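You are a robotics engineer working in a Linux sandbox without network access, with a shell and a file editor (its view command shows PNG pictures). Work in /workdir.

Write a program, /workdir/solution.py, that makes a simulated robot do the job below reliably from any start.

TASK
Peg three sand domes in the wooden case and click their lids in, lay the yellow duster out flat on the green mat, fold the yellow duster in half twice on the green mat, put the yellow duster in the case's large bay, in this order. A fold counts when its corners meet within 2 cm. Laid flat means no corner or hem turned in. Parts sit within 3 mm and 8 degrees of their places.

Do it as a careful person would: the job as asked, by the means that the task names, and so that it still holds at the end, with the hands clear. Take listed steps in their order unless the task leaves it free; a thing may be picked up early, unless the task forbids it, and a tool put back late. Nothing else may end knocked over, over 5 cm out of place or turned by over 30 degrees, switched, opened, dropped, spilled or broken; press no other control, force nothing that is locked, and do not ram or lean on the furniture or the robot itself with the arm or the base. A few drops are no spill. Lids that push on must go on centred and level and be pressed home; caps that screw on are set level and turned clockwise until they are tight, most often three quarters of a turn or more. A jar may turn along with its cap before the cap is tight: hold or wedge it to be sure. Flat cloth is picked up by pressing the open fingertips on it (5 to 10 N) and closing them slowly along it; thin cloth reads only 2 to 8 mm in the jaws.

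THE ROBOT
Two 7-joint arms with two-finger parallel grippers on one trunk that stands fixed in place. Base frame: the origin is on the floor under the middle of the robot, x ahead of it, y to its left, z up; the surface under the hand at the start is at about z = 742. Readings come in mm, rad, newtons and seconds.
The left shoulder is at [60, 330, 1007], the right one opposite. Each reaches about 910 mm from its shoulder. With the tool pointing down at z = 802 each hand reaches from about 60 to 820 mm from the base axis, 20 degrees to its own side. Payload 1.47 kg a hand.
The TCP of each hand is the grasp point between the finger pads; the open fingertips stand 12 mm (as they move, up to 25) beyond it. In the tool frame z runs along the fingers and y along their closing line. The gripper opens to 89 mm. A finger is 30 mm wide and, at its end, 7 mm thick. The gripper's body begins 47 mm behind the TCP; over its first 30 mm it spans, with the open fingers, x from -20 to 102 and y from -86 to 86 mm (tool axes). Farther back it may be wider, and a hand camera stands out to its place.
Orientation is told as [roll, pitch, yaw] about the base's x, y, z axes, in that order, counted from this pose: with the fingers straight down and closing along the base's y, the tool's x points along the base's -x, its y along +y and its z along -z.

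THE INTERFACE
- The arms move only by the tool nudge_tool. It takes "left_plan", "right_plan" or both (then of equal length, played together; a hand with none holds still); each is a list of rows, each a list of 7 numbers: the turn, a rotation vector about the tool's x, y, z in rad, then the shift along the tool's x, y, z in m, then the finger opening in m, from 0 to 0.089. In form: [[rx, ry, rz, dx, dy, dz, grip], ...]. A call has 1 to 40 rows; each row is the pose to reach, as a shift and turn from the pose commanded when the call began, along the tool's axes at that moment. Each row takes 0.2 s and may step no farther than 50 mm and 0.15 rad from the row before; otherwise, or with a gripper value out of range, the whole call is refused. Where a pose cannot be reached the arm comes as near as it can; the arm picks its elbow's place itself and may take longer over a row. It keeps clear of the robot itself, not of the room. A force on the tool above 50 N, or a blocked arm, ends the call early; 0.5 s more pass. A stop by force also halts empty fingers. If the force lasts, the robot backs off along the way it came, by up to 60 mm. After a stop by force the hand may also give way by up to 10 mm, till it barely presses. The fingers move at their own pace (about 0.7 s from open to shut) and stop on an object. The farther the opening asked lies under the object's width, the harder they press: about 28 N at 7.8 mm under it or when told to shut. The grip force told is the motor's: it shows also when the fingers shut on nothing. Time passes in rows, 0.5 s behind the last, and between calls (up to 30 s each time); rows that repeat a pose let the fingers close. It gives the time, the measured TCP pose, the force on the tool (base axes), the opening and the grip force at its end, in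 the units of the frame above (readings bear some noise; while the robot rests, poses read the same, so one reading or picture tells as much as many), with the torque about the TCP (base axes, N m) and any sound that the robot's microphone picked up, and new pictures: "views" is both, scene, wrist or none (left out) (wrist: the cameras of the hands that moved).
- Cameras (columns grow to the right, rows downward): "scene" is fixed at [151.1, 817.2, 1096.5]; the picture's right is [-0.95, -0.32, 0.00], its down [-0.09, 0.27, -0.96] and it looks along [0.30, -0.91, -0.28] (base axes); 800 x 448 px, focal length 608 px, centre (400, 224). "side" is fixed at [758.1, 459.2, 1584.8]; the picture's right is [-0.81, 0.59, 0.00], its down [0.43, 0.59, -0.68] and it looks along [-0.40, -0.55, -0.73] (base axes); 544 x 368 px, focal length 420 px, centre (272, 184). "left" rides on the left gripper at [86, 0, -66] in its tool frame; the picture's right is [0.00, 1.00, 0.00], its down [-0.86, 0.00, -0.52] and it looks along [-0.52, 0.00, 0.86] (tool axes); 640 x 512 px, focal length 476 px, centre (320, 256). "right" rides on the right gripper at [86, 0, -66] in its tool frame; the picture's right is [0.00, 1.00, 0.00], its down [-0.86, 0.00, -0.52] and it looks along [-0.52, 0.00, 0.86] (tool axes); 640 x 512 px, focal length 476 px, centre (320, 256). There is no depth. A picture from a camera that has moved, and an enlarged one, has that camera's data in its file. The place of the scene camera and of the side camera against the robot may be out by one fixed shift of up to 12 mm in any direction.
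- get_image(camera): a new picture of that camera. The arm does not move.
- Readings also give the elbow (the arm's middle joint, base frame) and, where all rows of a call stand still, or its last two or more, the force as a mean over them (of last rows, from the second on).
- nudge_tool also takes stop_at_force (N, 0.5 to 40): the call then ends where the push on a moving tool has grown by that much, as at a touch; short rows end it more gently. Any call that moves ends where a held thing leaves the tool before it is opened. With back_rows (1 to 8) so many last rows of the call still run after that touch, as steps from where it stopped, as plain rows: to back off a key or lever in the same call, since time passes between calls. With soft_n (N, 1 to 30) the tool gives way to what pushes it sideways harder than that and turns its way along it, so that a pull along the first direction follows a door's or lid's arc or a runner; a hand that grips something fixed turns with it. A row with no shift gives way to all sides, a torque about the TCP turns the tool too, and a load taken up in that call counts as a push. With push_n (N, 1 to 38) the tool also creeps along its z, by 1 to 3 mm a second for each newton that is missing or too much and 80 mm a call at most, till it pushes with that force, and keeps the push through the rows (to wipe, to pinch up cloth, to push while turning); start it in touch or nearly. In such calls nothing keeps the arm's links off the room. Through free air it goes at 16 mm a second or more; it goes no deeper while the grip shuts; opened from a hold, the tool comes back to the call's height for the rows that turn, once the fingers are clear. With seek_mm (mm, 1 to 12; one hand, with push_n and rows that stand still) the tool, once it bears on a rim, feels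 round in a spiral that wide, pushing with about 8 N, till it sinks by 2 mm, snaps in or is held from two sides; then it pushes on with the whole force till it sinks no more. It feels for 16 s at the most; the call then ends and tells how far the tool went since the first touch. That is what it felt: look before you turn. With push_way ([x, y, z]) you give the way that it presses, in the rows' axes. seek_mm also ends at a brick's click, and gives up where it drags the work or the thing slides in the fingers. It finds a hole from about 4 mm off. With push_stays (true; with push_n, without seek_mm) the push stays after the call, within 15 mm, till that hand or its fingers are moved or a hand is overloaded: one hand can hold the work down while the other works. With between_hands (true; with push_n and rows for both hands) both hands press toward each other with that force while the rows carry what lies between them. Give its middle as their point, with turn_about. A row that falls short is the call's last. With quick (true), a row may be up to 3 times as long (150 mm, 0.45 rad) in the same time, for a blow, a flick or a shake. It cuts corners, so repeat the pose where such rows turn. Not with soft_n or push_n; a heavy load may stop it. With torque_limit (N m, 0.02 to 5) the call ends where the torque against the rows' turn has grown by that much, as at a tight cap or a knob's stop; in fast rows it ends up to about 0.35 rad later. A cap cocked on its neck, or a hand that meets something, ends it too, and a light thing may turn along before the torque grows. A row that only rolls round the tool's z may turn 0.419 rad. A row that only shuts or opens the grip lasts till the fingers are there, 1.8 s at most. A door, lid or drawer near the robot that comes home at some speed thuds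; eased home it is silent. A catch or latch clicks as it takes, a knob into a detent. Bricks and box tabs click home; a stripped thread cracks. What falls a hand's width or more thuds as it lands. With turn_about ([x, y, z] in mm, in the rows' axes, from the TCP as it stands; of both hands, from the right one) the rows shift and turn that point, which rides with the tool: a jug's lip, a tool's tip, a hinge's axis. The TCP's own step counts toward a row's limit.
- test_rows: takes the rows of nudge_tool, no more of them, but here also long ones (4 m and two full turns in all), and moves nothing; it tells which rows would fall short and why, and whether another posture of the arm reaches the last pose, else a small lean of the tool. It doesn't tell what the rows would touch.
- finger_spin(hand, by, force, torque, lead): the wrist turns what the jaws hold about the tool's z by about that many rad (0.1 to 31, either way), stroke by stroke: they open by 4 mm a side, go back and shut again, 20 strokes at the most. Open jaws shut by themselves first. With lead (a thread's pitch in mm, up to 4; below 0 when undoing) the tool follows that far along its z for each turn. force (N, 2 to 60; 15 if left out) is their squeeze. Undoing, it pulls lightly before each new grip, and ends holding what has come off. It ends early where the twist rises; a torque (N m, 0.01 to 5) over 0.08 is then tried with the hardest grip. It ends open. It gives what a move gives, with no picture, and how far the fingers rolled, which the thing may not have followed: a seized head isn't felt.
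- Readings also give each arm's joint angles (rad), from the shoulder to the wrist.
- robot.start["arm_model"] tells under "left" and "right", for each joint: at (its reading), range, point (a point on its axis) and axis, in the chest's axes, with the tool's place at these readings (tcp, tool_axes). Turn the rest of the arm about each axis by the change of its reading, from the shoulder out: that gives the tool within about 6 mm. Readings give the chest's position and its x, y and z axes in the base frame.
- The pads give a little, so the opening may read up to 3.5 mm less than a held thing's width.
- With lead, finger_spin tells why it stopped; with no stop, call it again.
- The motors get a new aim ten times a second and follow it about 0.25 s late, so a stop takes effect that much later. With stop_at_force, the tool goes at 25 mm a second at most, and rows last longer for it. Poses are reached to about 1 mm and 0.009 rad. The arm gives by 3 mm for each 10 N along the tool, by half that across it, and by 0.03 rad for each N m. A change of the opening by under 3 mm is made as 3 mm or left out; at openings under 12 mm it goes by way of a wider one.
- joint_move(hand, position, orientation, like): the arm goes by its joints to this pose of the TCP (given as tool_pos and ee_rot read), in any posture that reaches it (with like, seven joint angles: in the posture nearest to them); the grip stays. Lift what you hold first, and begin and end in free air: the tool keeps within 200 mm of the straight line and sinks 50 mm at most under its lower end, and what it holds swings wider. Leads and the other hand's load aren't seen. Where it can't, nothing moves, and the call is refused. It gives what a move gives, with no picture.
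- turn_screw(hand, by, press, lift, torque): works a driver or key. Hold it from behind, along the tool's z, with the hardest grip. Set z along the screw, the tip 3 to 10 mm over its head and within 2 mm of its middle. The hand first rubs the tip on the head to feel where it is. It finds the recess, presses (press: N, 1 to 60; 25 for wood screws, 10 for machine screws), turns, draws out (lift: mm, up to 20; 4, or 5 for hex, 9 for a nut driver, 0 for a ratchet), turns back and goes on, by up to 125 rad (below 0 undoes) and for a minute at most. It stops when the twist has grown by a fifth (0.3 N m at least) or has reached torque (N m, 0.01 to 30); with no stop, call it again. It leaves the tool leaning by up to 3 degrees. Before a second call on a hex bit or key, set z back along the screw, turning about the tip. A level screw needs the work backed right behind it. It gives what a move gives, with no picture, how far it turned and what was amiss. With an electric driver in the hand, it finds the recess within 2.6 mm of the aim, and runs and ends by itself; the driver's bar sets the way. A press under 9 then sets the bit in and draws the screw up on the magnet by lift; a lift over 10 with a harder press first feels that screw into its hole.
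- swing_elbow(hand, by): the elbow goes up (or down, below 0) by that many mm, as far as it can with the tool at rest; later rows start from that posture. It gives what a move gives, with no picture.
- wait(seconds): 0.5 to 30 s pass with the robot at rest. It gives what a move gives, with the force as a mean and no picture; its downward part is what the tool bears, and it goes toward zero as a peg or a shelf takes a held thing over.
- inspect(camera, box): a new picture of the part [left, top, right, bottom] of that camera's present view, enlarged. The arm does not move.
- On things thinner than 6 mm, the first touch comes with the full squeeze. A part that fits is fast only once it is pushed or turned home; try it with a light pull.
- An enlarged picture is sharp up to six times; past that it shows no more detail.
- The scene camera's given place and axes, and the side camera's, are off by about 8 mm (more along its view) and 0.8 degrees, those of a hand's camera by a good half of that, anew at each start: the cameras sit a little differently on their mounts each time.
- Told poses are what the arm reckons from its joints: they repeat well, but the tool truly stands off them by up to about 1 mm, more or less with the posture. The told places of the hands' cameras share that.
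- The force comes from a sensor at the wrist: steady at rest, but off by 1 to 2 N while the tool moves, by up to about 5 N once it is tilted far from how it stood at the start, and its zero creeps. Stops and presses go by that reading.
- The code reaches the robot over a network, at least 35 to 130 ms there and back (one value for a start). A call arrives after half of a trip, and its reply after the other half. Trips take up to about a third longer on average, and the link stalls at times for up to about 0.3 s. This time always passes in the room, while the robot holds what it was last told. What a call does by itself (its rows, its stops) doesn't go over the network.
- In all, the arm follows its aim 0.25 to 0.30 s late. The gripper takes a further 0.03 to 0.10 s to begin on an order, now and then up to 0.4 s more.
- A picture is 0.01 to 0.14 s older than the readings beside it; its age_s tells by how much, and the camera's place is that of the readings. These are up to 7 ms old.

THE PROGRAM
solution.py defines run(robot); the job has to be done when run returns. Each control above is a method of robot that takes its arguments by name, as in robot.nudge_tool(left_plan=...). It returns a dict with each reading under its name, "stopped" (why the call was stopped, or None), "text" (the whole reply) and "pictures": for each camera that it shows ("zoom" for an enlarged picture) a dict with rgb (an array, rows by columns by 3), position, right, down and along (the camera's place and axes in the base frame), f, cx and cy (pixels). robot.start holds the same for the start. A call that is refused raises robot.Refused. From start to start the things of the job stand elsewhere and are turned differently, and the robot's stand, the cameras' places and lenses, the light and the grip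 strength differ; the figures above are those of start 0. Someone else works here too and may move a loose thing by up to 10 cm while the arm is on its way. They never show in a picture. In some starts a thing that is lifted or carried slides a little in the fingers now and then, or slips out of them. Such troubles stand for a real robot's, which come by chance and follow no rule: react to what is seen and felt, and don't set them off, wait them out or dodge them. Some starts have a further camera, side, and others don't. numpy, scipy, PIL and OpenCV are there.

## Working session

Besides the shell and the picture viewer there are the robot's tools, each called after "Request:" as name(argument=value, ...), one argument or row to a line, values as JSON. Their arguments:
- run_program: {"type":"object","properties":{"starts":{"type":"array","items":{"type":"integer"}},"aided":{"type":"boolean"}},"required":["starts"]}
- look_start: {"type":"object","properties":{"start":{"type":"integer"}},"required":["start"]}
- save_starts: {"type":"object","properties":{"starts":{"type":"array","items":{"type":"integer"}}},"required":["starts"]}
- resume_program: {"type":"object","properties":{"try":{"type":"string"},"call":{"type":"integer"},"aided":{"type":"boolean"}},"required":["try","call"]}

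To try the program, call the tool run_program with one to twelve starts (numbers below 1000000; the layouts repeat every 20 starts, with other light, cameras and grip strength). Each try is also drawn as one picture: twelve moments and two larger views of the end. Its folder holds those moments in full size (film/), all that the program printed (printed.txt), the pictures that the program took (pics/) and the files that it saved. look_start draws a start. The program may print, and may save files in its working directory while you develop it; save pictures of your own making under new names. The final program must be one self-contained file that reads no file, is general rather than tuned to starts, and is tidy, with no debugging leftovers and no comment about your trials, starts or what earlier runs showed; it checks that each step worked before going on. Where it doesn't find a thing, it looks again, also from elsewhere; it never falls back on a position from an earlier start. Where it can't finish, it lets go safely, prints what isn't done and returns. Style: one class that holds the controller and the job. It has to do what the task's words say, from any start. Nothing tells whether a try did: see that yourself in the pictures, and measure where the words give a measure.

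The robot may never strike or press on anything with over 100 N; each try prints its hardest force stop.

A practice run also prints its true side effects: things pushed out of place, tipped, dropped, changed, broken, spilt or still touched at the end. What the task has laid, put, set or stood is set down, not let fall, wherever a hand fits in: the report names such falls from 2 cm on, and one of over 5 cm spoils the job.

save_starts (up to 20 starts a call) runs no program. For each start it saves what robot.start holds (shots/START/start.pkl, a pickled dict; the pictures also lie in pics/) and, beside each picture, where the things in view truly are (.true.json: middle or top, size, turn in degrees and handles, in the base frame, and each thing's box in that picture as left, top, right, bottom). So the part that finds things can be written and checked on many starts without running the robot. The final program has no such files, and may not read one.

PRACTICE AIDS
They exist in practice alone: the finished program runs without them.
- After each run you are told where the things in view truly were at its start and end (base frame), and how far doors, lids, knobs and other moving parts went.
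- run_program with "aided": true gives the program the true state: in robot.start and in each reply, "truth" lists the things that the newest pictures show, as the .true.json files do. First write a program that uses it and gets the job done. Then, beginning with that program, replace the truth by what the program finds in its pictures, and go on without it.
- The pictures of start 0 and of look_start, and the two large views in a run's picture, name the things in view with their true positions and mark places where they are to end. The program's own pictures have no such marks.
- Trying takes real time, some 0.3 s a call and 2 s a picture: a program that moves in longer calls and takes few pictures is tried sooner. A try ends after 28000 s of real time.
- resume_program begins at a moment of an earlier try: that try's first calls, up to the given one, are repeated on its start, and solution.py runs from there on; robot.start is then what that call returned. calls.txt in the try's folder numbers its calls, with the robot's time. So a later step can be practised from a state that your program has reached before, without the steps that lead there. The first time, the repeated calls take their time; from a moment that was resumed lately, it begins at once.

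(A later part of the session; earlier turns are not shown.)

```bash
cd /workdir; cat src/e_cloth.py
```

```text
    # ------------------------------------------------------------------ the duster: looking and pinching

    def rest_pose(self, hand):
        place = np.array([480, self.case[1] + 290, 1040] if hand == 'left' else [560, self.wall + 230, 1040])
        return place, np.array([self.easy_yaw(hand, place), 0, 0]), 89

    def park(self, hand):
        if norm(self.place[hand] - self.rest_pose(hand)[0]) > 20:
            self.travel({hand: self.rest_pose(hand)}, 860)

    def find_duster(self):
        """Looks down on the mat beside the case, and again from elsewhere until the whole duster shows."""
        over = np.array([self.near_x + 180, self.case[1] - 305])
        for attempt in range(5):
            pose = self.view_pose('right', at(over, TABLE), 560, -1.5 * np.pi)
            self.travel({'left': self.rest_pose('left'), 'right': (*pose, 89)}, 860)
            for h in HANDS:
                self.tidy_arm(h)
            self.open_wide('right')
            shape = self.duster_shape(self.picture('right'))
            self.cloth_truth()  #dbg
            if shape is not None and shape.cut is None:
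                return shape
            self.log('look again', None if shape is None else shape.cut)  #dbg
            aim = shape.cut if shape is not None else self.case[:2] + [100 * attempt - 100, -100]
            over = over + unit(aim - over) * 90
        raise Trouble('the duster is not to be seen whole')

    @staticmethod
    def spot(xy, ridge, inward, opening=40, play=0.0, neat=False, deeper=None, most=np.inf):
        """A place to pinch: the way its ridge will run (give or take play) and the way into the cloth. In a neat
        pinch the inner finger stays put, and the ridge is spread out afterwards. The spot moves by deeper for each
        mm more of opening; a pinch thicker than most has caught a second layer."""
        return SimpleNamespace(xy=xy, ridge=ridge, inward=inward, opening=opening, play=play, neat=neat, most=most,
                               deeper=inward / 2 if deeper is None else deeper, shut=xy + neat * inward * opening / 2)

    def pinch_poses(self, hand, spot):
        """The ways in which a hand can stand on a spot with its fingers' faces along the spot's ridge."""
        found, easy = [], self.easy_yaw(hand, spot.xy)
        floor = min(self.ground(spot.xy, 0), CASE_FLOOR)
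        tips = UP * tip_length(spot.opening)
        fingers = tips + [[x, s * (spot.opening / 2 + y), z] for x in (-16, 16) for s in (-1, 1) for y, z in ((8, 0), (20, -25))]
        for half_turn, off in itertools.product((0, 1, -1), (0, 0.25, -0.25, 0.5, -0.5, 0.8, -0.8, 1.2, -1.2, 1.57)):
            if abs(off) <= spot.play:
                yaw = easy + wrap(spot.ridge - easy, np.pi) + half_turn * np.pi + off
                pose = self.best_pose(hand, at(spot.xy, floor), yaw, leans=np.outer(np.arange(-12, 16) * -0.05, heading(yaw)))
                pose.cost = 2 * pose.cost + abs(off) + 0.15 * abs(yaw - easy)
                axes = axes_of(pose.attitude)
                pose.place = pose.place + axes @ (FINGERTIP - tips)
                outer = pose.place + fingers @ axes.T
                if pose.lack < 6 and (self.ground(outer[:, :2], 6) <= np.maximum(outer[:, 2], floor)).all():
                    found.append(pose)
        return sorted(found, key=lambda pose: pose.cost)[:5]

    def hover(self, openings, ways, clear=45):
        """Brings the hands over the first poses of their ways, ready to follow them."""
        self.travel({h: (*self.free_pose(h, way[0].place + UP * clear, way[0].attitude), openings[h]) for h, way in ways.items()}, 850)
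        for h, way in ways.items():
            self.mind_elbow(h, [(pose.place, pose.attitude) for pose in way] + [(way[-1].place + UP * 60, way[-1].attitude)])

    def press(self, hands, force):
        """Lowers fingertips that stand just over the cloth until they press on it."""
        for _ in range(3):
            self.shift(hands, 0, push_n=force, hold=3)
            hands = [h for h in hands if self.read(h, 'wrist_force')[2] < 0.65 * force]
            if not hands:
                return

    def work_fingers(self, openings, drifts, force):
        """Slowly opens or shuts fingertips that press on the cloth, while each hand moves by its drift. The fingers
        grow longer as they shut, so the hands make up for that."""
        steps = int(max(abs(opening - self.grip[h]) for h, opening in openings.items()) // 6.5) + 1
        ways = {}
        for h, opening in openings.items():
            first, along = self.grip[h], axes_of(self.attitude[h])[:, 2] * (1 if opening > self.grip[h] else 0.7)
            ways[h] = [(self.place[h] + drifts[h] * (w - first) / (opening - first) + along * (tip_length(first) - tip_length(w)), None, w)
                       for w in np.maximum(np.linspace(first, opening, steps + 1)[1:], 12)]
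        self.play(ways, hold=1, push_n=force)

    def gather(self, poses, openings, drifts, force=7):
        """Presses the open fingertips down at these poses, shuts them slowly and lifts them a little. Meanwhile each
        hand moves by its drift times the way of a finger."""
        hands = list(poses)
        self.play({h: [(pose.place + UP * 25, pose.attitude, openings[h]), (pose.place + UP * 5, None, None)]
                   for h, pose in poses.items()}, step=25)
        self.press(hands, force)
        self.say('press', hands)  #dbg
        with suppress(Slipped):
            self.work_fingers(dict.fromkeys(hands, 12), {h: drifts[h] * (openings[h] - 12) / 2 for h in hands}, force)
        self.say('worked', hands)  #dbg
        stalled = hands
        for drift, opening in ((5, 7), (0, 0), (0, 0)):
            with suppress(Slipped):
                self.play({h: [(self.place[h] + UP * 3 + drifts[h] * drift, None, opening), (None, None, None), (None, None, 0)]
                           for h in stalled})
            self.say('shut', stalled)  #dbg
            stalled = [h for h in stalled if self.read(h, 'finger_force') < 14 and self.read(h, 'width') > 5]
            if not stalled:
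                break
        self.lift(hands, 25)
        self.say('lifted', hands)  #dbg

    def pinch(self, spots, ways, clear=45, tries=4):
        """Pinches up a ridge of cloth at each spot. A hand that misses tries again with a larger bite, and one that
        has caught two layers with a smaller one."""
        hands, places = list(spots), {h: ways[h][0].place for h in spots}
        self.hover({h: spots[h].opening for h in hands}, ways, clear)
        for h, spot in spots.items():
            spot.outer = -np.sign(axes_of(ways[h][0].attitude)[:2, 1] @ spot.inward)
        for attempt in range(tries):
            self.gather({h: SimpleNamespace(place=places[h], attitude=ways[h][0].attitude) for h in hands},
                        {h: spots[h].opening for h in hands}, {h: -self.outward(h, spots[h]) * spots[h].neat for h in hands})
            widths = {h: self.read(h, 'width') for h in hands}
            hands = [h for h in hands if widths[h] < 1.8 or (widths[h] > spots[h].most and attempt < 2)]
            if not hands:
                return
            self.log('MISS', hands, widths)  #dbg
            held = {h: spots[h] for h in (hands if attempt < tries - 1 else spots) if self.holds(h)}
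            if held:
                self.shift(held, -UP * 24, step=13)
                self.spread(held)
            for h in hands:
                bite = -8 if widths[h] >= 1.8 else 8 if spots[h].opening >= 40 else 5
                spots[h].opening, places[h] = spots[h].opening + bite, places[h] + at(spots[h].deeper * bite, 0)
        self.lift(list(spots), 45)
        raise Trouble('a pinch missed')

    def outward(self, hand, spot):
        """The level way from the inner finger to the outer one."""
        return at(unit(axes_of(self.attitude[hand])[:2, 1]), 0) * spot.outer

    def lift(self, hands, by):
        """Raises the hands, also where something slips from them on the way."""
        ways = {h: [(*self.free_pose(h, self.place[h] + UP * by, self.attitude[h]), None)] if by > 30
                else [(self.place[h] + UP * by, None, None)] for h in hands}
        for _ in range(3):
            with suppress(Slipped):
                return self.play(ways, step=15)

    def holds(self, hand):
        return self.grip[hand] < 5 and self.read(hand, 'width') > 0.6

    def spread(self, spots, sweep=0):
        """Undoes pinches: the fingers press and open, in a neat pinch the outer one alone, and move outward by sweep."""
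        self.press(spots, 4)
        openings = {h: spot.opening + 8 for h, spot in spots.items()}
        self.work_fingers(openings, {h: self.outward(h, spot) * (spot.neat * openings[h] / 2 + sweep) for h, spot in spots.items()}, 4)
        self.say('spread', spots)  #dbg

    def canted(self, hand, tip, outward):
        """A pose with the fingertips at tip, and the outer one a little lower than the inner where the arm allows."""
        yaw, lean = self.attitude[hand][0], self.attitude[hand][1:]
        leans = np.outer(np.arange(-15, 16) * 0.05, heading(yaw)) - 0.02 * outward[:2]
        pose = self.best_pose(hand, tip, yaw, leans[norm(leans - lean).argmin()], leans)
        return pose if pose.lack < 10 else self.best_pose(hand, tip, yaw, lean)

    def release(self, spots, onward=None):
        """Lets go of cloth that lies. Either the ridges are tipped over by that much in the way of the drag, or the
        hands land inward, so that the loose corners trail under the outer fingers, and these spread the ridges out."""
        if onward is None:
            sweep, out = 14, {h: self.outward(h, spot) for h, spot in spots.items()}
            self.carry_cloth({h: [self.canted(h, at(self.fingertip(h) - out[h] * sweep, TABLE + 5), out[h])] for h in spots}, step=7)
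            self.spread(spots, sweep)
        else:
            self.shift(spots, -UP * 10, step=7)
            self.play({h: [(None, None, 20), (self.place[h] + UP * 6, None, None),
                           (*self.free_pose(h, self.place[h] + at(onward, 9), self.attitude[h]), None)] for h in spots}, step=14)
        self.lift(list(spots), 45)

    def let_go(self):
        """Lays whatever cloth the hands still hold on the mat, opens them and lifts them clear."""
        for _ in range(4):
            try:
                if self.read('right', 'elbow')[1] < self.wall + 145:
                    self.shift(['right'], np.array([50.0, 30, 5]), step=20)
                holding = [h for h in HANDS if self.holds(h)]
                if len(holding) == 1 and self.fingertip(holding[0])[2] > TABLE + 120:
                    self.park(OTHER[holding[0]])
                    above = at([self.near_x + 170, self.left_y - 130], self.fingertip(holding[0])[2])
                    self.carry_cloth({holding[0]: [self.best_pose(holding[0], above, self.attitude[holding[0]][0])]}, step=35)
                if holding:
                    tips = {h: self.fingertip(h) for h in holding}
                    self.carry_cloth({h: [self.best_pose(h, at(tip, self.ground(tip[:2], 25) + 20), self.attitude[h][0], self.attitude[h][1:])]
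                                      for h, tip in tips.items()}, step=35)
                    self.shift(holding, 0, grip=30, hold=1)
                for h in HANDS:
                    if self.fingertip(h)[2] < TABLE + 80:
                        self.lift([h], 60)
                return self.park('left')
            except Trouble as trouble:
                self.log('TROUBLE again', trouble)  #dbg
        self.shift(HANDS, UP * 20, grip=30, hold=1)

    # ------------------------------------------------------------------ the duster: laying

    def lay_by_one(self, spot):
        """Hangs the duster from one spot and drags it out on the mat, so that a corner trails on the left.
        Gives the place where the hand let go, or None if the spot is out of reach."""
        start, end = np.array([self.near_x + 50, self.left_y - 15]), np.array([self.near_x + 290, self.left_y - 360])
        best = None
        for pose in self.pinch_poses('right', spot):
            yaw = pose.attitude[0]
            turn = np.clip(self.easy_yaw('right', end) - yaw, -1, 1)
            way = [self.best_pose('right', tip, yaw + turn * s) for s, tip in
                   ((0.2, at(spot.xy, TABLE + 230)), (1, at(start, TABLE + 455)),
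                    (1, at((start + end) / 2, TABLE + 230)), (1, at(end, TABLE + 18)))]
            cost = pose.cost + sum(p.cost for p in way) / 4
            if max(p.lack for p in way) < 15 and (best is None or cost < best[0]):
                best = cost, pose, way
        if best is None:
            return None
        _, pose, way = best
        self.pinch({'right': spot}, {'right': [pose] + way}, clear=90)
        self.play({'right': [(p.place, p.attitude, None) for p in way[:2]]}, hold=2)
        self.play({'right': [(p.place, p.attitude, None) for p in way[2:]]}, step=38)
        self.say('laid', ['right'])  #dbg
        self.release({'right': spot}, unit(end - start) * 22)
        return end

    @staticmethod
    def lay(end, drag, length, longest, tip=None, from_left=False):
        """A two-handed lay: where it ends, whether it is dragged away from the robot (1) or towards it (-1), the
        length that hangs below the hands, the most that may lie between them, and how far the pinches are tipped over."""
        return SimpleNamespace(end=np.array(end), drag=np.array([drag, 0.0]), length=length, longest=longest, tip=tip, from_left=from_left)

    @staticmethod
    def stations(held, lay, span):
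        """The stations from the pinch up to where the cloth hangs, and from there down to where it lies and up again."""
        middle, angle = (held['left'] + held['right']) / 2, bearing(held['left'] - held['right'])
        turn = wrap(np.pi / 2 - angle)
        end = lay.end - [0, span / 2 * lay.from_left]
        hang = end - lay.drag * (lay.length + 30)
        up = [(middle + (hang - middle) * onward ** 2, angle + turn * onward, TABLE + 25 + lay.length * rise, turn * onward)
              for onward, rise in ((0.25, 0.34), (0.5, 0.68), (0.75, 1), (1, 1))]
        down = [(hang + (end - hang) * s, angle + turn, TABLE + height, turn) for s, height in
                ((0, lay.length + 22), (0.33, lay.length * 0.7), (0.66, lay.length * 0.36), (0.9, 30), (1, 13 if lay.tip else 20))]
        return up, down + [(end + lay.drag * (lay.tip or 0), angle + turn, TABLE + 70, turn)]

    def pair_way(self, hand, yaw, stations, span):
        """A hand's poses at stations (middle, direction from right to left, height, turn from the pinch)."""
        return [self.best_pose(hand, at(middle + SIGN[hand] * heading(angle) * span / 2, z), yaw + turn) for middle, angle, z, turn in stations]

    def plan_pair(self, spots, lay=None):
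        """Chooses how two hands stand on their spots so that both can follow the whole lay; None if they cannot."""
< truncated lines 245-271 >
...an = norm(held['left'] - held['right']) - slack

        def follow(stations, **options):
            self.carry_cloth({h: self.pair_way(h, yaws[h], stations, span) for h in HANDS}, **options)

        up = self.stations(held, lay, max(span, lay.longest - 40))[0]
        follow(up, step=40, hold=1)
        self.say('up', HANDS)  #dbg
        if lay.longest > span:
            slack, span = span, lay.longest
            follow(up[-1:], stop_at_force=2.5)
            self.say('taut from %.0f to %.0f' % (slack, norm(self.fingertip('left') - self.fingertip('right'))), HANDS)  #dbg
            span = max(slack, norm(self.fingertip('left') - self.fingertip('right')) - 8)
        down = self.stations(held, lay, span)[1]
        self.mind_elbow('right', [(pose.place, pose.attitude) for pose in self.pair_way('right', yaws['right'], down, span)])
        follow(down[:1], hold=2)
        follow(down[1:-1], step=32)
        self.say('laid', HANDS)  #dbg
        self.release(spots, lay.tip and lay.drag * lay.tip)

    def both_ways(self, a, b):
        """Two places as (left hand's, right hand's), the likelier order first."""
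        middle = (a.point + b.point) / 2
        across = perp(sum(unit(middle - self.shoulder[h][:2]) for h in HANDS))
        return [(a, b), (b, a)][::1 if (a.point - b.point) @ across > 0 else -1]

    # ------------------------------------------------------------------ the duster: unfolding

    def tip_near(self, shape, index):
        """The outline's tip at this index, or a blunt one made there."""
        point = shape.line[index]
        near = [t for t in shape.tips if norm(t.point - point) < 22]
        if not near:
            near = [SimpleNamespace(index=index, point=point, real=0.0, blunt=10.0, inward=unit(shape.centre - point))]
            shape.tips += near
        return min(near, key=lambda t: norm(t.point - point))

    def plan_ends(self, shape, head):
        """A lay by the corner that trailed behind one hand and by the duster's other end."""
        first = self.tip_near(shape, np.argmax(norm(shape.line - head)))
        last = self.tip_near(shape, np.argmax(norm(shape.line - first.point)))
        for left, right in self.both_ways(first, last):
            across = unit(left.point - right.point)
            spots = {h: self.spot(t.point + unit(t.inward + s * across) * 28, bearing(across), s * across, play=1.57)
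                     for h, t, s in (('left', left, -1), ('right', right, 1))}
            plan = self.plan_pair(spots, self.lay([self.near_x + 25, self.left_y - 20], -1, 0.92 * SIDE, 1.35 * SIDE, 22, True))
            if plan:
                plan.likely = [(np.array([1, 0]), 1.0)] + [
                    (unit([-0.3, s]), 0.8 if t is first else 0.35) for t, s in ((left, 1), (right, -1))]
                return plan
        return None

    def plan_hem(self, shape, likely, over):
        """A lay by two neighbouring corners. The outline's tips may be where a fold meets a hem; likely tells in
        which ways the last lay has put true corners outermost, and how surely."""
        openness = np.clip((shape.area / DUSTER.prod() - 0.5) / 0.3, 0.25, 0.8)
        known = [(self.tip_near(shape, np.argmax(shape.line @ way)), value) for way, value in likely]
        for tip in shape.tips:
            tip.trust = max([openness * tip.real] + [value + 0.3 * tip.real for t, value in known if t is tip])
        found = []
        for a, b in itertools.permutations(shape.tips, 2):
            between = np.roll(shape.line, -a.index, 0)[:(b.index - a.index) % len(shape.line)]
            chord = norm(b.point - a.point)
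            if 0.6 * SIDE < chord < 1.12 * SIDE and 2 * len(between) < 1.4 * chord:
                bow = abs(cross(between - a.point, unit(b.point - a.point))).max()
                found.append((a.trust + b.trust - bow / 80 - max(abs(chord - 0.97 * SIDE) - 20, 0) / 100, a, b))
        for score, a, b in sorted(found, key=lambda f: -f[0]):
            self.log('hem', np.round(a.point), np.round(b.point), round(score, 2), round(a.real, 1), round(b.real, 1))  #dbg
            inward = perp(unit(b.point - a.point))
            plans = [self.plan_drag(left, right, inward, over, 3.2 if openness < 0.3 else np.inf) for left, right in self.both_ways(a, b) if score > 0.7]
            if any(plans):
                return min(filter(None, plans), key=lambda plan: plan.cost + 0.5 * plan.lay.drag[0])
        return None

    def plan_drag(self, left, right, inward, over, most):
        """A lay with the hem ahead, and with the same face up unless the duster is to be turned over."""
        across = unit(left.point - right.point)
        onward = np.sign(cross(across, inward)) * (-1 if over else 1)
        spots = {'left': self.corner_spot(left, -across, inward, most), 'right': self.corner_spot(right, across, inward, most)}
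        x = self.near_x + 15 + 30 * over if onward < 0 else max(self.near_x - 25, self.mat[0] + 20) + SIDE + 15 - 30 * over
        plan = self.plan_pair(spots, self.lay([x, self.left_y - SIDE / 2 - 22], onward, SIDE - 15, SIDE - 20, 50 if over else None))
        if plan:
            plan.likely = [(unit([-onward, s]), 0.7) for s in (0.8, -0.8)] + [
                (unit([onward, s]), min(0.4, 0.4 * tip.trust)) for tip, s in ((left, 1), (right, -1))]
        return plan

    def corner_spot(self, tip, along, inward, most):
        if tip.real > 0.5:
            return self.spot(tip.corner + along * 30 + inward * 15, bearing(inward), along, 40, 0.5, True, along / 2 + 0.7 * inward, most)
        into = unit(2 * tip.inward + inward + along)
        return self.spot(tip.point + into * 32, bearing(perp(into)), into, play=1.2, neat=True)

    def single_spots(self, shape, anywhere):
        """Spots to hang the duster from: the outline's far tips, unless anywhere will do, then any part of its rim."""
        for tip in sorted(shape.tips, key=lambda t: -norm(t.point - shape.centre) * self.random.uniform(0.6, 1)) * (not anywhere):
            yield self.spot(tip.point + tip.inward * 26, bearing(tip.inward), tip.inward, play=1.57)
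        for point in self.random.permutation(shape.line[::15]):
            inward = unit(shape.centre - point)
            yield self.spot(point + inward * 26, bearing(inward), inward, play=1.57)

    def pull_hem(self, square, way):
        """Presses two fingertips on the corners of the far hem (way 1) or the near one (-1), and draws them outward
        and apart. Tells whether they were in reach."""
        k = int(np.argmax((square.corners + np.roll(square.corners, -1, 0))[:, 0] * way))
        corners = np.roll(square.corners, -k, 0)
        inward = perp(unit(corners[1] - corners[0]))
        ends = [SimpleNamespace(point=p, blunt=b) for p, b in zip(corners[:2], np.roll(square.blunt, -k))]
        left, right = self.both_ways(*ends)[0]
        across = unit(left.point - right.point)
        spots = {h: self.spot(end.point + unit(inward - s * across) * (17 + end.blunt), bearing(inward), inward, 0, play=0.8)
                 for h, end, s in (('left', left, 1), ('right', right, -1))}
        plan = self.plan_pair(spots)
        if plan is None:
            return False
        room = corners[:2, 0].min() - self.near_x + 5 if way < 0 else self.near_x + 410 - corners[:2, 0].max()
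        onward = -inward * np.clip(room, 0, 75)
        apart = across * (max(square.sides[k - 2] - square.sides[k], 0) + left.blunt + right.blunt + 8) / 2
        for h, s in zip(HANDS, (1, -1)):
            attitude = plan.ways[h][0].attitude
            plan.ways[h].append(self.best_pose(h, at(spots[h].xy + onward + s * apart, TABLE), attitude[0], attitude[1:],
                                               np.outer(np.arange(-15, 16) * 0.05, heading(attitude[0]))))
        self.hover(dict.fromkeys(HANDS, 0), plan.ways)
        self.play({h: [(start.place + UP * 5, start.attitude, None)] for h, (start, _) in plan.ways.items()}, step=22)
        self.press(HANDS, 4)
        self.say('press', HANDS)  #dbg
        self.play({h: [(self.place[h] + end.place - start.place, end.attitude, None)] for h, (start, end) in plan.ways.items()},
                  step=12, hold=1, push_n=4)
        self.say('pulled', HANDS)  #dbg
        self.lift(HANDS, 45)
        return True

    def press_on(self, hand, way, opening):
        """Presses a hand's fingertips on the duster at the first pose of its way."""
        self.park(OTHER[hand])
        self.hover({hand: opening}, {hand: way}, 50)
        self.play({hand: [(way[0].place + UP * 12, way[0].attitude, None)]}, step=20)
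        self.press([hand], 4)
        self.say('press', [hand])  #dbg

    def iron(self, corner, out, cant, length):
        """Flattens a corner: of two fingertips on the duster, the inner one holds it down while the outer one, higher
        by the cant, strokes out to the corner. Tells whether the corner was in reach."""
        out, self.end = unit(out), dict.fromkeys(HANDS, 0)
        floor = min(self.ground(corner - out * 60, 0), CASE_FLOOR)
        points, options = np.array([at(corner - out * (14 + length * s), floor) for s in (1, 0.5)]), []
        for h in HANDS:
            attitudes, costs, _ = self.leanings(h, points, self.yaw_along(h, corner, perp(out)), 0.0, True)
            options.append((costs[0] + norm(corner - self.fingertip(h)[:2]) / 5000, h, attitudes[0]))
        cost, hand, attitude = min(options, key=lambda option: option[0])
        self.log('iron', hand, np.round(corner), np.round(out, 2), cant, 'cost %.2f' % cost)  #dbg
        if cost > 1.5:
            return False
        self.press_on(hand, [self.pose_at(hand, point, attitude + np.r_[0, out * cant], 12) for point in points], 12)
        self.work_fingers({hand: 12 + length}, {hand: at(out, 0) * length / 2}, 4)
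        self.say('ironed', [hand])  #dbg
        self.lift([hand], 45)
        return True

    def smooth(self, square):
        """Irons the corner that is turned in the most or has the most rucks near it; tells whether there was one."""
        rucks = [square.rucks[norm(square.rucks - corner) < 110] for corner in square.corners]
        needs = 40 * np.maximum(square.blunt - 7.5, 0) + list(map(len, rucks))
        k = needs.argmax()
        corner = square.corners[k]
        out = unit(corner - square.corners[[k - 1, k - 3]]).sum(0) / 2
        if len(rucks[k]) > 15 and square.blunt[k] < 12:
            out = out + unit(corner - np.median(rucks[k], 0))
        self.log('SMOOTH', np.round(needs), np.round(square.blunt))  #dbg
        return needs[k] > 15 and self.iron(corner, out, 0.025, 76)

    def look_in_case(self):
        """Looks down on the case's large bay; gives the duster's outline."""
        pic = self.look_down(placed([BAY_OFFSET, 0], self.case), 400)
        self.case = self.refine_box(pic, CASE_HALF, CASE_TOP, self.case)
        return self.duster_shape(pic, CASE_FLOOR + 6)

    def fetch_back(self, shape):
        """Takes the duster out of the case and lays it on the mat."""
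        centre = local((self.look_in_case() or shape).centre, self.case)
        xy = placed(np.clip(centre - [BAY_OFFSET, 0], -50, 50) + [BAY_OFFSET, 0], self.case)
        spot = self.spot(xy, self.case[2], perp(heading(self.case[2])), play=1.57)
        poses = self.pinch_poses('left', spot)
        if not poses:
            raise Trouble('the duster is out of reach')
        self.pinch({'left': spot}, {'left': poses[:1]})
        self.carry_cloth({'left': [self.best_pose('left', at(xy, TABLE + 400), poses[0].attitude[0])]}, step=35)
        self.let_go()

    @staticmethod
    def flaw(square):
        """By how many mm the outline falls short of that of a flat rectangle."""
        if square is None:
            return np.inf
        return max(square.wavy, square.blunt.max() - 2, abs(square.sides[:2] - square.sides[2:]).max() / 2, square.skew / 5,
                   DUSTER.sum() + 4 - square.sides.sum() / 2)

    def flatten(self, likely):
        """Works the duster open by turns of hanging and dragging it, then smooths it; gives its outline. A corner
        that stays turned in is underneath, and comes on top when the duster is turned over."""
        head, chores = None, []
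        hangs = closed_lays = open_lays = troubles = 0
        while self.reply['t'] < TIME_LIMIT and troubles < 9:
            try:
                self.tag = 'top'  #dbg
                shape = self.find_duster()
                square = self.square_of(shape)
                flaw = self.flaw(square)
                self.log('ROUND after %.0f' % flaw, 'area', round(shape.area), square and ('sides', np.round(square.sides).tolist(), 'wavy', round(square.wavy), 'blunt', np.round(square.blunt).tolist(), 'skew', round(square.skew), 'rucks', len(square.rucks)))  #dbg
                if self.ground(shape.centre, 0) > TABLE:
                    self.log('DO fetch')  #dbg
                    self.fetch_back(shape)
                    head, likely, chores = None, [], []
                    continue
                done = False
                while chores and 8 < flaw < 65 and not done:
                    chore = chores.pop(0)
                    done = self.smooth(square) if chore == 'smooth' else (chore > 0 or flaw < 25) and self.pull_hem(square, chore)
                if done:
                    self.log('DO', chore)  #dbg
                    continue
                if flaw < 11 + min(open_lays, 2) and square.blunt.max() < 10:
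                    if square.centre[0] < self.near_x + 205 or not self.pull_hem(square, -1):
                        return square
                    self.log('DO nearer')  #dbg
                    continue
                closed_lays = 0 if shape.area > 0.7 * DUSTER.prod() else closed_lays
                open_lays = open_lays + 1 if flaw < 45 else 0
                if head is not None:
                    plan, slack = self.plan_ends(shape, head), 25
                else:
                    over = open_lays % 4 == 3 and square.blunt.max() > 12
                    plan, slack = self.plan_hem(shape, likely, over) if closed_lays < 2 else None, 4
                self.log('DO', 'one' if plan is None else 'hem%+d' % plan.lay.drag[0] + ' over' * bool(plan.lay.tip) if head is None else 'ends')  #dbg
                hem, head, likely, chores = head is None, None, [], []
                if plan:
                    closed_lays += hem
                    self.lay_by_two(plan, slack)
                    likely, chores = plan.likely, ['smooth'] if plan.lay.tip else [1, 'smooth', 'smooth', -1]
                else:
                    hangs, closed_lays = hangs + 1, 0
                    head = next((end for end in map(self.lay_by_one, self.single_spots(shape, hangs % 2 == 0)) if end is not None), None)
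                troubles = 0
            except Trouble as trouble:
                self.log('TROUBLE', trouble)  #dbg
                troubles += 1
                self.let_go()
        raise Trouble('the duster does not come flat')
```

```bash
cd /workdir; cat src/d_0survey.py src/c_vision.py; cat tools/f2.py
```

```text
    # ------------------------------------------------------------------ finding the things

    def mat_mask(self, pic):
        red, blue, light = self.tints(pic, 2.0)
        return ((abs(red) < 0.15) & (abs(blue) < 0.15) & (light > -0.8)).astype(np.uint8)

    def grid_pixels(self, pic):
        """Pixels on the lines of the mat's grid."""
        mat = cv2.erode(self.mat_mask(pic), np.ones((11, 11), np.uint8)) > 0
        smooth = cv2.GaussianBlur(np.log(pic['rgb'].astype(np.float32).mean(2) + 3), (0, 0), 1.5)
        xx, yy, xy = (cv2.Sobel(smooth, -1, *d) for d in ((2, 0), (0, 2), (1, 1)))
        ridge = np.hypot((xx - yy) / 2, xy) - (xx + yy) / 2
        pixels = np.argwhere(mat & (ridge > np.percentile(ridge[mat], 96)))[:, ::-1]
        return pixels[np.linspace(0, len(pixels) - 1, 1500).astype(int)]

    def calibrate(self, pics):
        """Finds how the cameras sit on the hands: all pictures must show one and the same square grid on the mat."""
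        pixels = [self.grid_pixels(pic) for pic in pics]

        def on_mat(x):
            errors = dict(zip(HANDS, x[:12].reshape(2, 6)))
            return [on_plane(self.mounted(pic, errors[pic['hand']]), uv, TABLE) for pic, uv in zip(pics, pixels)]

        def off_grid(x):
            return wrap(local(np.concatenate(on_mat(x)), grid + x[12:] * [1, 1, 0.001]), GRID)

        def wave(angle):
            return np.exp(2j * np.pi / GRID * local(first, np.r_[first.mean(0)[:2], angle])).mean(0)

        x = np.zeros(15)
        first = on_mat(x)[0]
        angle = max(np.arange(-0.8, 0.8, 0.01), key=lambda a: abs(wave(a)).sum())
        grid = np.r_[placed(np.angle(wave(angle)) * GRID / 2 / np.pi, np.r_[first.mean(0)[:2], angle]), angle]
        for gate in (14, 8, 4, 2.5, 2):
            off = abs(off_grid(x))
            on_line = (off < gate) & (off[:, ::-1] > gate)
            x = least_squares(lambda x: np.r_[off_grid(x)[on_line] / 2, x[:12] / np.tile(np.repeat([3, 5], 3), 2)], x,
                              loss='soft_l1', max_nfev=5).x
        self.log('CAL', np.round(x, 1).tolist(), np.round(np.median(abs(off_grid(x)).min(1).reshape(-1, 1500), 1), 2))  #dbg
        self.mounts = dict(zip(HANDS, x[:12].reshape(2, 6)))

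    def plan_view(self, pic, layers, z, cell):
        """The places of a grid of cells at height z, and layers of a picture at these places (zero where unseen)."""
        middle = on_plane(pic, [pic['cx'], pic['cy']], z)
        steps = np.arange(-0.85, 0.85, cell / norm(middle - pic['position'])) * norm(middle - pic['position'])
        places = middle + np.stack(np.meshgrid(steps, steps, [0], indexing='ij'), -1)[:, :, 0]
        pixels = project(pic, places).astype(np.float32)
        seen = self.in_view(pic, pixels)
        return places, np.stack([cv2.remap(layer.astype(np.float32), pixels, None, cv2.INTER_LINEAR) * seen for layer in layers], -1)

    def mat_corner(self, pics):
        """The near right corner of as much of the mat as the pictures show."""
        seen = []
        for pic in pics:
            mat = cv2.morphologyEx(self.mat_mask(pic), cv2.MORPH_OPEN, np.ones((15, 15), np.uint8))
            labels = cv2.connectedComponents(mat)[1]
            seen.append(on_plane(pic, np.argwhere(labels == np.bincount(labels[labels > 0]).argmax())[::7, ::-1], TABLE))
        return np.percentile(np.concatenate(seen)[:, :2], 0.02, axis=0)

    def find_box(self, pic, half, top, pattern, turn):
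        """The pose of the box whose pattern (weights of wood and of maroon at its own places) fits the picture best,
        and how well it fits. The box is taken to lie beside the case, once that is known."""
        red, blue, _ = self.tints(pic)
        wood = (abs(red - 0.62) < 0.22) & (blue > -0.42)
        places, layers = self.plan_view(pic, [1.0 * wood - self.mat_mask(pic), red > 0.84], top - 4, 4.0)
        if half is BOARD_HALF:
            layers[(abs(local(places, self.case)) < CASE_HALF + 10).all(-1)] = 0
        steps = np.arange(-55, 56) * 4.0
        around, best = np.stack(np.meshgrid(steps, steps, indexing='ij'), -1), (-1, None)
        for angle in np.arange(-turn / 2, turn / 2, 0.06):
            weights = np.stack(pattern(local(around, np.array([0, 0, angle]))), -1).astype(np.float32)
            scores = sum(cv2.filter2D(layers[..., k], -1, weights[..., k], borderType=cv2.BORDER_CONSTANT) for k in (0, 1))
            score = scores.max() / (abs(weights[..., 0]).sum() + np.maximum(weights[..., 1], 0).sum())
            if score > best[0]:
                best = score, np.r_[places.reshape(-1, 3)[scores.argmax(), :2], angle]
        return self.refine_box(pic, half, top, best[1]), best[0]

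    def refine_box(self, pic, half, top, pose):
        """Draws the outline of a box that stands on the mat onto the picture's edges."""
        ways = np.repeat([[1, 0], [0, 1], [-1, 0], [0, -1]], 40, 0)
        points = (ways + ways[:, ::-1] * np.tile(np.linspace(-0.93, 0.93, 40), 4)[:, None]) * half
        mat = self.mat_mask(pic)
        for reach in (4, 3, 2, 1.5, 1, 1):
            xy, out = placed(points, pose), placed(ways, pose) - pose[:2]
            facing = ((pic['position'][:2] - xy) * out).sum(1) > 0
            edge = np.c_[xy, np.where(facing, TABLE, top)]
            along = project(pic, edge + np.cross(UP, np.c_[out, 0 * facing])) - project(pic, edge)
            pixels, normals = project(pic, edge), unit(along) @ [[0, 1], [-1, 0]]
            scale = ((project(pic, edge + np.c_[out, 0 * facing]) - pixels) * normals).sum(1)
            off, weight = self.nearest_edges(pic, pixels, normals, reach * abs(scale).mean(), 1.0)
            beyond = (pixels + normals * (scale * 9)[:, None]).astype(np.float32)
            weight = weight * self.in_view(pic, pixels) * cv2.remap(mat, beyond[None], None, cv2.INTER_NEAREST)[0]
            rows = np.r_[np.c_[out, cross(xy - pose[:2], out), off / scale] * weight[:, None], np.diag([0.3, 0.3, 30, 0])]
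            pose = pose + np.linalg.lstsq(rows[:, :3], rows[:, 3], rcond=None)[0]
        return pose

    def find_case(self, pic):
        def pattern(xy):
            body, near = ((abs(xy) < CASE_HALF + margin).all(-1) for margin in (0, 25))
            bay = (abs(xy - [PEG_OFFSET, 0]) < [PEG_BAY_HALF, BAY_HALF]).all(-1)
            return 1.0 * (body & ~bay) - (near & ~body), 4.0 * bay - 1.0 * (near & ~bay)

        return self.find_box(pic, CASE_HALF, CASE_TOP, pattern, 2 * np.pi)

    def find_board(self, pic):
        def pattern(xy):
            body, near = ((abs(xy) < BOARD_HALF + margin).all(-1) for margin in (0, 30))
            return 2.0 * body - near, 0.0 * body

        return self.find_box(pic, BOARD_HALF, BOARD_TOP, pattern, np.pi)

    def spots_of(self, pic, layer, z, inner, outer, least):
        """The places on the mat round which a layer is higher at the inner radius than at the outer, on most sides;
        the strongest first."""
        places, view = self.plan_view(pic, [layer, np.ones_like(layer)], z, 1.0)
        view = cv2.GaussianBlur(view, (0, 0), 1.8)
        inside, around = (np.stack([np.roll(view, np.round(r * heading(a)).astype(int), (0, 1)) for a in np.arange(12) * np.pi / 6])
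                          for r in (inner, outer))
        steps = np.sort((inside[..., 0] - around[..., 0]) * around[..., 1], 0)
        scores = steps[1:5].mean(0) * (places[..., 0] > self.mat[0] + 8)
        found = []
        while scores.max() > least:
            found.append(places.reshape(-1, 3)[scores.argmax()])
            scores[norm(places - found[-1]) < 1.2 * outer] = 0
        return found

    def free_places(self, pic, room):
        """Places with so much bare mat all round them."""
        places, mat = self.plan_view(pic, [self.mat_mask(pic)], TABLE, 5.0)
        return places[5 * cv2.distanceTransform((mat[..., 0] > 0.5).astype(np.uint8), cv2.DIST_L2, 3) > room]

    def survey(self):
        """Looks at the mat from far and near with both hands, for the cameras' true places and the room to work in."""
        aims = {'left': at([430, 210], TABLE), 'right': at([490, -200], TABLE)}
        for h in HANDS:
            self.posture(h, *self.view_pose(h, aims[h], 560, -1.5 * np.pi))
        self.shift(HANDS, 0, grip=89)
        pics = [self.picture(h) for h in HANDS]
        self.mat = self.mat_corner(pics)
        self.case = self.find_case(pics[0])[0]
        self.travel({'left': (*self.view_pose('left', at(self.case[:2] + [0, 230], TABLE), 380, -np.pi), 89),
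                     'right': (*self.view_pose('right', at([500, self.case[1] - 500], TABLE), 450, -np.pi), 89)})
        pics += [self.picture(h) for h in HANDS]
        self.mat = self.mat_corner(pics)
        self.wall = self.mat[1] - 30
        self.near_x = max(self.mat[0] + 25, 330 + 0.5 * max(0, self.wall + 620))
        self.left_y = self.case[1] - 170
        for h, aside in zip(HANDS, (280, -300)):
            free = np.concatenate([self.free_places(pic, 60) for pic in pics if pic['hand'] == h])
            if len(free):
                aims[h] = free[norm(free[:, :2] - [520, self.case[1] + aside]).argmin()]
        for turn in (1.4, -1.4):
            self.travel({h: (*self.view_pose(h, aims[h], far, self.easy_yaw(h, aims[h]) + turn, CAMERA_TILT), 89)
                         for h, far in zip(HANDS, (190, 240))})
            pics += [self.picture(h) for h in HANDS]
        self.calibrate(pics)
        self.log('mat', np.round(self.mat), 'near', self.near_x)  #dbg

    def look_down(self, xy, distance):
        """The left camera's picture from over a place, with the right hand out of the way."""
        pose = self.view_pose('left', at(xy, TABLE), distance, -1.5 * np.pi)
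        self.travel({'left': (*pose, 89), 'right': self.rest_pose('right')}, 860)
        self.tidy_arm('left')
        return self.picture('left')

    def look_over(self, attempt=0):
        """Finds the case and the board from above, and the likely places of loose domes and lids.
        Later attempts look from elsewhere, and then farther afield."""
        aside = np.array([0, 90]) + (attempt > 0) * 90 * heading(2.4 * attempt)
        for _ in range(3):
            pic = self.look_down(self.case[:2] + aside, 540)
            case, score = self.find_case(pic)
            if score > 0.6:
                break
            aside = np.array([0, 0]) if aside.any() else self.random.uniform(-150, 150, 2)
            self.case = case if score > 0.35 else self.case
        else:
            raise Trouble('the case is not to be seen')
        self.case = case
        board, score = self.find_board(pic)
        self.board = board if score > 0.45 else None
        self.free = self.free_places(pic, 50)
        if attempt > 1:
            pic = self.look_down(self.case[:2] + [70, 130] + heading(2.4 * attempt) * [130, 260], 540)
        red, blue, light = self.tints(pic)
        pale = (np.clip(blue / 0.35 + 0.85, 0, 1) * (light > 0.1) * (abs(red - 0.48) < 0.23)).astype(np.float32)
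        domes = self.spots_of(pic, light + np.maximum(red - 0.4, 0) < -1.15, TABLE + 24, 14, 33, 0.2)
        lids = self.spots_of(pic, cv2.morphologyEx(pale, cv2.MORPH_OPEN, np.ones((3, 3))), TABLE + 10, 3, 11, 0.18)
        pegs = [self.peg(k) for k in range(3)]
        lids = [p for p in lids if all(norm(np.cross(p - d, unit(d - pic['position']))) > 24 for d in domes)
                and all(norm(p - peg) > 17 for peg in pegs)]
        domes = [p for p in domes if all(norm(p - peg) > 30 for peg, has in zip(pegs, self.pegged) if has)]
        self.loose = {'dome': domes, 'lid': self.cocked + lids}
        self.log('OVER case', np.round(self.case, 2).tolist(), 'board', np.round(board, 2).tolist(), {k: [np.round(p[:2]).astype(int).tolist() for p in v] for k, v in self.loose.items()})  #dbg

    def peg(self, k):
        return at(placed([PEG_OFFSET, PEG_ROW[k]], self.case), PEG_TOP)
    # ------------------------------------------------------------------ pictures

    def picture(self, hand, box=None):
        """A picture of a hand's camera, or an enlarged part of it, with the camera's true place."""
        if box is None:
            reply = self.robot.get_image(camera=hand)
            self.truth = reply.get('truth', self.truth)  #dbg
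            told = reply['pictures'][hand]
        else:
            told = self.robot.inspect(camera=hand, box=box)['pictures']['zoom']
        pic = {k: np.array(told[k], float) for k in ('position', 'right', 'down', 'along', 'f')}
        pic.update(rgb=np.asarray(told['rgb']), cx=told['cx'] - 0.5, cy=told['cy'] - 0.5, hand=hand)
        if box is None:
            self.lenses[hand] = pic['f'], pic['cx'], pic['cy'], *pic['rgb'].shape[1::-1]
        pic = self.mounted(pic, self.mounts[hand])
        self.keep(pic, hand)  #dbg
        return pic

    def zoom(self, hand, aim, half):
        """An enlarged picture of all that lies within half of aim."""
        f, cx, cy, width, height = self.lenses[hand]
        x, y, z = (aim - self.read(hand, 'tool_pos')) @ self.tool_axes(hand) - CAMERA
        down, along = -x * np.cos(CAMERA_TILT) - z * np.sin(CAMERA_TILT), z * np.cos(CAMERA_TILT) - x * np.sin(CAMERA_TILT)
        size = np.minimum(np.array([1.25, 1]) * half * f / along, [width / 2, height / 2])
        middle = np.clip([cx + f * y / along, cy + f * down / along], size, [width, height] - size)
        return self.picture(hand, [int(v) for v in (*(middle - size), *(middle + size))])

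    @staticmethod
    def mounted(pic, error):
        """The picture with its camera shifted (mm) and turned (mrad) along the camera's own axes."""
        axes = np.stack([pic['right'], pic['down'], pic['along']], 1)
        right, down, along = (axes @ Rotation.from_rotvec(error[3:] / 1000).as_matrix()).T
        return dict(pic, position=pic['position'] + axes @ error[:3], right=right, down=down, along=along)

    @staticmethod
    def tints(pic, blur=1.0):
        """How much redder and bluer than the mat each pixel is, and its log brightness against the mat's."""
        log = np.log(cv2.GaussianBlur(pic['rgb'].astype(np.float32), (0, 0), blur) + 3)
        red, blue = log[..., 0] - log[..., 1], log[..., 2] - log[..., 1]
        lit = log[..., 1] > np.log(35)
        mat = lit & (red < np.percentile(red[lit], 4) + 0.12)
        return red - np.median(red[mat]), blue - np.median(blue[mat]), log[..., 1] - np.median(log[..., 1][mat])

    def duster_mask(self, pic):
        red, blue, _ = self.tints(pic)
        yellow = ((blue < -0.33) & (red > 0.25) & (red < 0.62 - 0.08 * blue)).astype(np.uint8)
        count, labels = cv2.connectedComponents(cv2.morphologyEx(yellow, cv2.MORPH_OPEN, np.ones((6, 6), np.uint8)))
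        deep = np.bincount(labels[(blue < -0.65) & (labels > 0)], minlength=count)
        if deep.max() < 300:
            return None
        mask = (labels == deep.argmax()).astype(np.uint8)
        rim = yellow | ((blue < -0.08) & (red > 0.42) & (red < 0.6))
        for _ in range(7):
            mask = cv2.dilate(mask, np.ones((3, 3), np.uint8)) & rim
        return cv2.morphologyEx(mask, cv2.MORPH_CLOSE, np.ones((3, 3), np.uint8))

    def duster_shape(self, pic, z=TABLE + 2):
        """The duster's outline seen from above, in steps of 2 mm anticlockwise, with its tips."""
        mask = self.duster_mask(pic)
        if mask is None:
            return None
        pixels = max(cv2.findContours(mask, cv2.RETR_EXTERNAL, cv2.CHAIN_APPROX_NONE)[0], key=cv2.contourArea)[:, 0]
        points = on_plane(pic, pixels, z)[:, :2]
        points = sum(np.roll(points, k, 0) for k in (-1, 0, 1)) / 3
        area = cv2.contourArea(points.astype(np.float32), True)
        ring = np.r_[points, points[:1]][::1 if area > 0 else -1]
        run = np.r_[0, np.cumsum(norm(np.diff(ring, axis=0)))]
        line = np.stack([np.interp(np.arange(0, run[-1] - 1, 2.0), run, ring[:, k]) for k in (0, 1)], 1)
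        cut = ~self.in_view(pic, pixels)
        return SimpleNamespace(line=line, area=abs(area), centre=line.mean(0), tips=self.tips(line),
                               cut=points[cut].mean(0) if cut.sum() > 3 else None, rucks=self.rucks(pic, mask, z))

    @staticmethod
    def rucks(pic, mask, z):
        """The places well within the duster's outline where its shading shows a ridge or the edge of a layer."""
        scale = pic['f'] * -pic['along'][2] / (pic['position'][2] - z)
        shade = cv2.GaussianBlur(np.log(pic['rgb'][..., :2].astype(np.float32).mean(2) + 3), (0, 0), 1.6 * scale)
        slope = np.hypot(cv2.Sobel(shade, -1, 1, 0), cv2.Sobel(shade, -1, 0, 1)) / 8 * scale
        steep = (slope > max(0.026, 6 * np.median(slope[mask > 0]))) & (cv2.distanceTransform(mask, cv2.DIST_L2, 5) > 17 * scale)
        return on_plane(pic, np.argwhere(steep & (steep.sum() > 20 * scale ** 2))[:, ::-1], z)[:, :2]

    @staticmethod
    def in_view(pic, pixels):
        """Which pixels of a hand camera lie clear of the picture's border and of the open fingers."""
        height, width = pic['rgb'].shape[:2]
        u, v = pixels[..., 0], pixels[..., 1]
        x, y = abs(u - pic['cx']) / pic['f'], (v - pic['cy']) / pic['f']
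        return (u > 1) & (v > 1) & (u < width - 2) & (v < height - 2) & ~((y > 0.225) & (x > np.maximum(0.46 - 0.35 * (y - 0.225), 0.39)))

    @staticmethod
    def tips(line):
        """The outline's sharp bends, each with its two straight edges and how well it passes for a real corner."""
        count = len(line)
        before, after = np.roll(line, 14, 0) - line, np.roll(line, -14, 0) - line
        angles = np.arctan2(cross(after, before), (before * after).sum(1)) % (2 * np.pi)
        least = np.min([np.roll(angles, k) for k in range(-8, 9)], 0)
        found = []
        for i in np.flatnonzero((angles < 2.4) & (angles <= least)):
            edges = []
            for way in (1, -1):
                points = line[(i + way * np.arange(3, min(170, count // 2))) % count]
                n = 8
                while n < len(points) and abs(cross(points[:n] - points[0], unit(points[n] - points[0]))).max() < 2.5 + 0.02 * n:
                    n += 1
                near = points[:max(8, min(n - 4, 35))]
                along = np.linalg.svd(near - near.mean(0))[2][0]
                edges.append(SimpleNamespace(through=near.mean(0), length=2.0 * n + 4, points=points,
                                             along=along * np.sign(along @ (near[-1] - near[0]))))
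            a, b = edges
            angle = np.arctan2(cross(a.along, b.along), a.along @ b.along) % (2 * np.pi)
            corner = line[i]
            if abs(angle - np.pi / 2) < 0.7:
                corner = a.through + a.along * cross(b.through - a.through, b.along) / cross(a.along, b.along)
            blunt = norm(line - corner).min()
            real = (np.exp(-((angle - np.pi / 2) / 0.22) ** 2 - (max(blunt - 3, 0) / 4) ** 2)
                    * min(1, min(a.length, b.length) / 60))
            found.append(SimpleNamespace(index=i, point=line[i], corner=corner, angle=angles[i], edges=edges, real=real,
                                         blunt=blunt, inward=unit(unit(before[i]) + unit(after[i]))))
        return found

    def square_of(self, shape):
        """The four-sided figure that the outline follows: its corners, and how far the outline leaves it."""
        corners = cv2.boxPoints(cv2.minAreaRect(shape.line.astype(np.float32))).astype(float)
        corners = corners[::1 if cross(corners[1] - corners[0], corners[2] - corners[1]) > 0 else -1]
        for _ in range(2):
            along = unit(np.roll(corners, -1, 0) - corners)
            inside = cross(along, shape.line[:, None] - corners)
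            sides = []
            for k in range(4):
                points = shape.line[abs(inside).argmin(1) == k]
                if len(points) < 20:
                    return None
                x = cv2.fitLine(points.astype(np.float32), cv2.DIST_HUBER, 0, 0.01, 0.01)[:, 0].astype(float)
                sides.append((x[2:], x[:2]))
            if any(abs(cross(sides[k - 1][1], sides[k][1])) < 0.5 for k in range(4)):
                return None
            corners = np.array([p + u * cross(q - p, v) / cross(u, v) for (p, u), (q, v) in zip(sides, np.roll(sides, 1, 0))])
        inside = cross(unit(np.roll(corners, -1, 0) - corners), shape.line[:, None] - corners)
        return SimpleNamespace(line=shape.line, rucks=shape.rucks, corners=corners, centre=corners.mean(0),
                               sides=norm(np.roll(corners, -1, 0) - corners),
                               wavy=abs(inside).min(1).max(), blunt=norm(shape.line[:, None] - corners).min(0),
                               skew=abs(norm(corners[0] - corners[2]) - norm(corners[1] - corners[3])))

import sys,glob,re,ast,numpy as np
for d in sorted(sum((glob.glob('runs/'+g) for g in sys.argv[1:]),[])):
    L=open(d+'/log.txt').read().split('\n')
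    for i,l in enumerate(L):
        if not re.search(r'GAPS fold1',l): continue
        seg=[]
        for s in L[i+1:]:
            if 'GAPS fold1' in s or 'ROUND' in s: break
            seg.append(s)
        tp=[np.array(ast.literal_eval(s.split('pinched')[1])) for s in seg if 'TRUE pinched' in s]
        if not tp: continue
        up=np.argsort(tp[0][:,0])[:2]; lo=np.argsort(tp[0][:,0])[2:]
        up=up[np.argsort(tp[0][up,2])]; lo=lo[np.argsort(tp[0][lo,2])]   # up[0]: bottom of near end -> top ; lo[0] bottom
        out=[]
        for s in seg:
            m=re.search(r'(GAPS (\w+)|TRUE (end)) (\[\[.*?\]\])',s)
            if m:
                c=np.array(ast.literal_eval(m.group(4))); r=c-c[lo[0]]
                mx=np.linalg.norm(c[:,None]-c,axis=2).max()
                out.append('   %-6s L2 %4d%4d%3d  L3 %4d%4d%3d  L4 %4d%4d%3d  max %d'%(m.group(2) or 'end',*r[lo[1]],*r[up[1]],*r[up[0]],mx))
        print(d,l.split()[0]); print('\n'.join(out))
```

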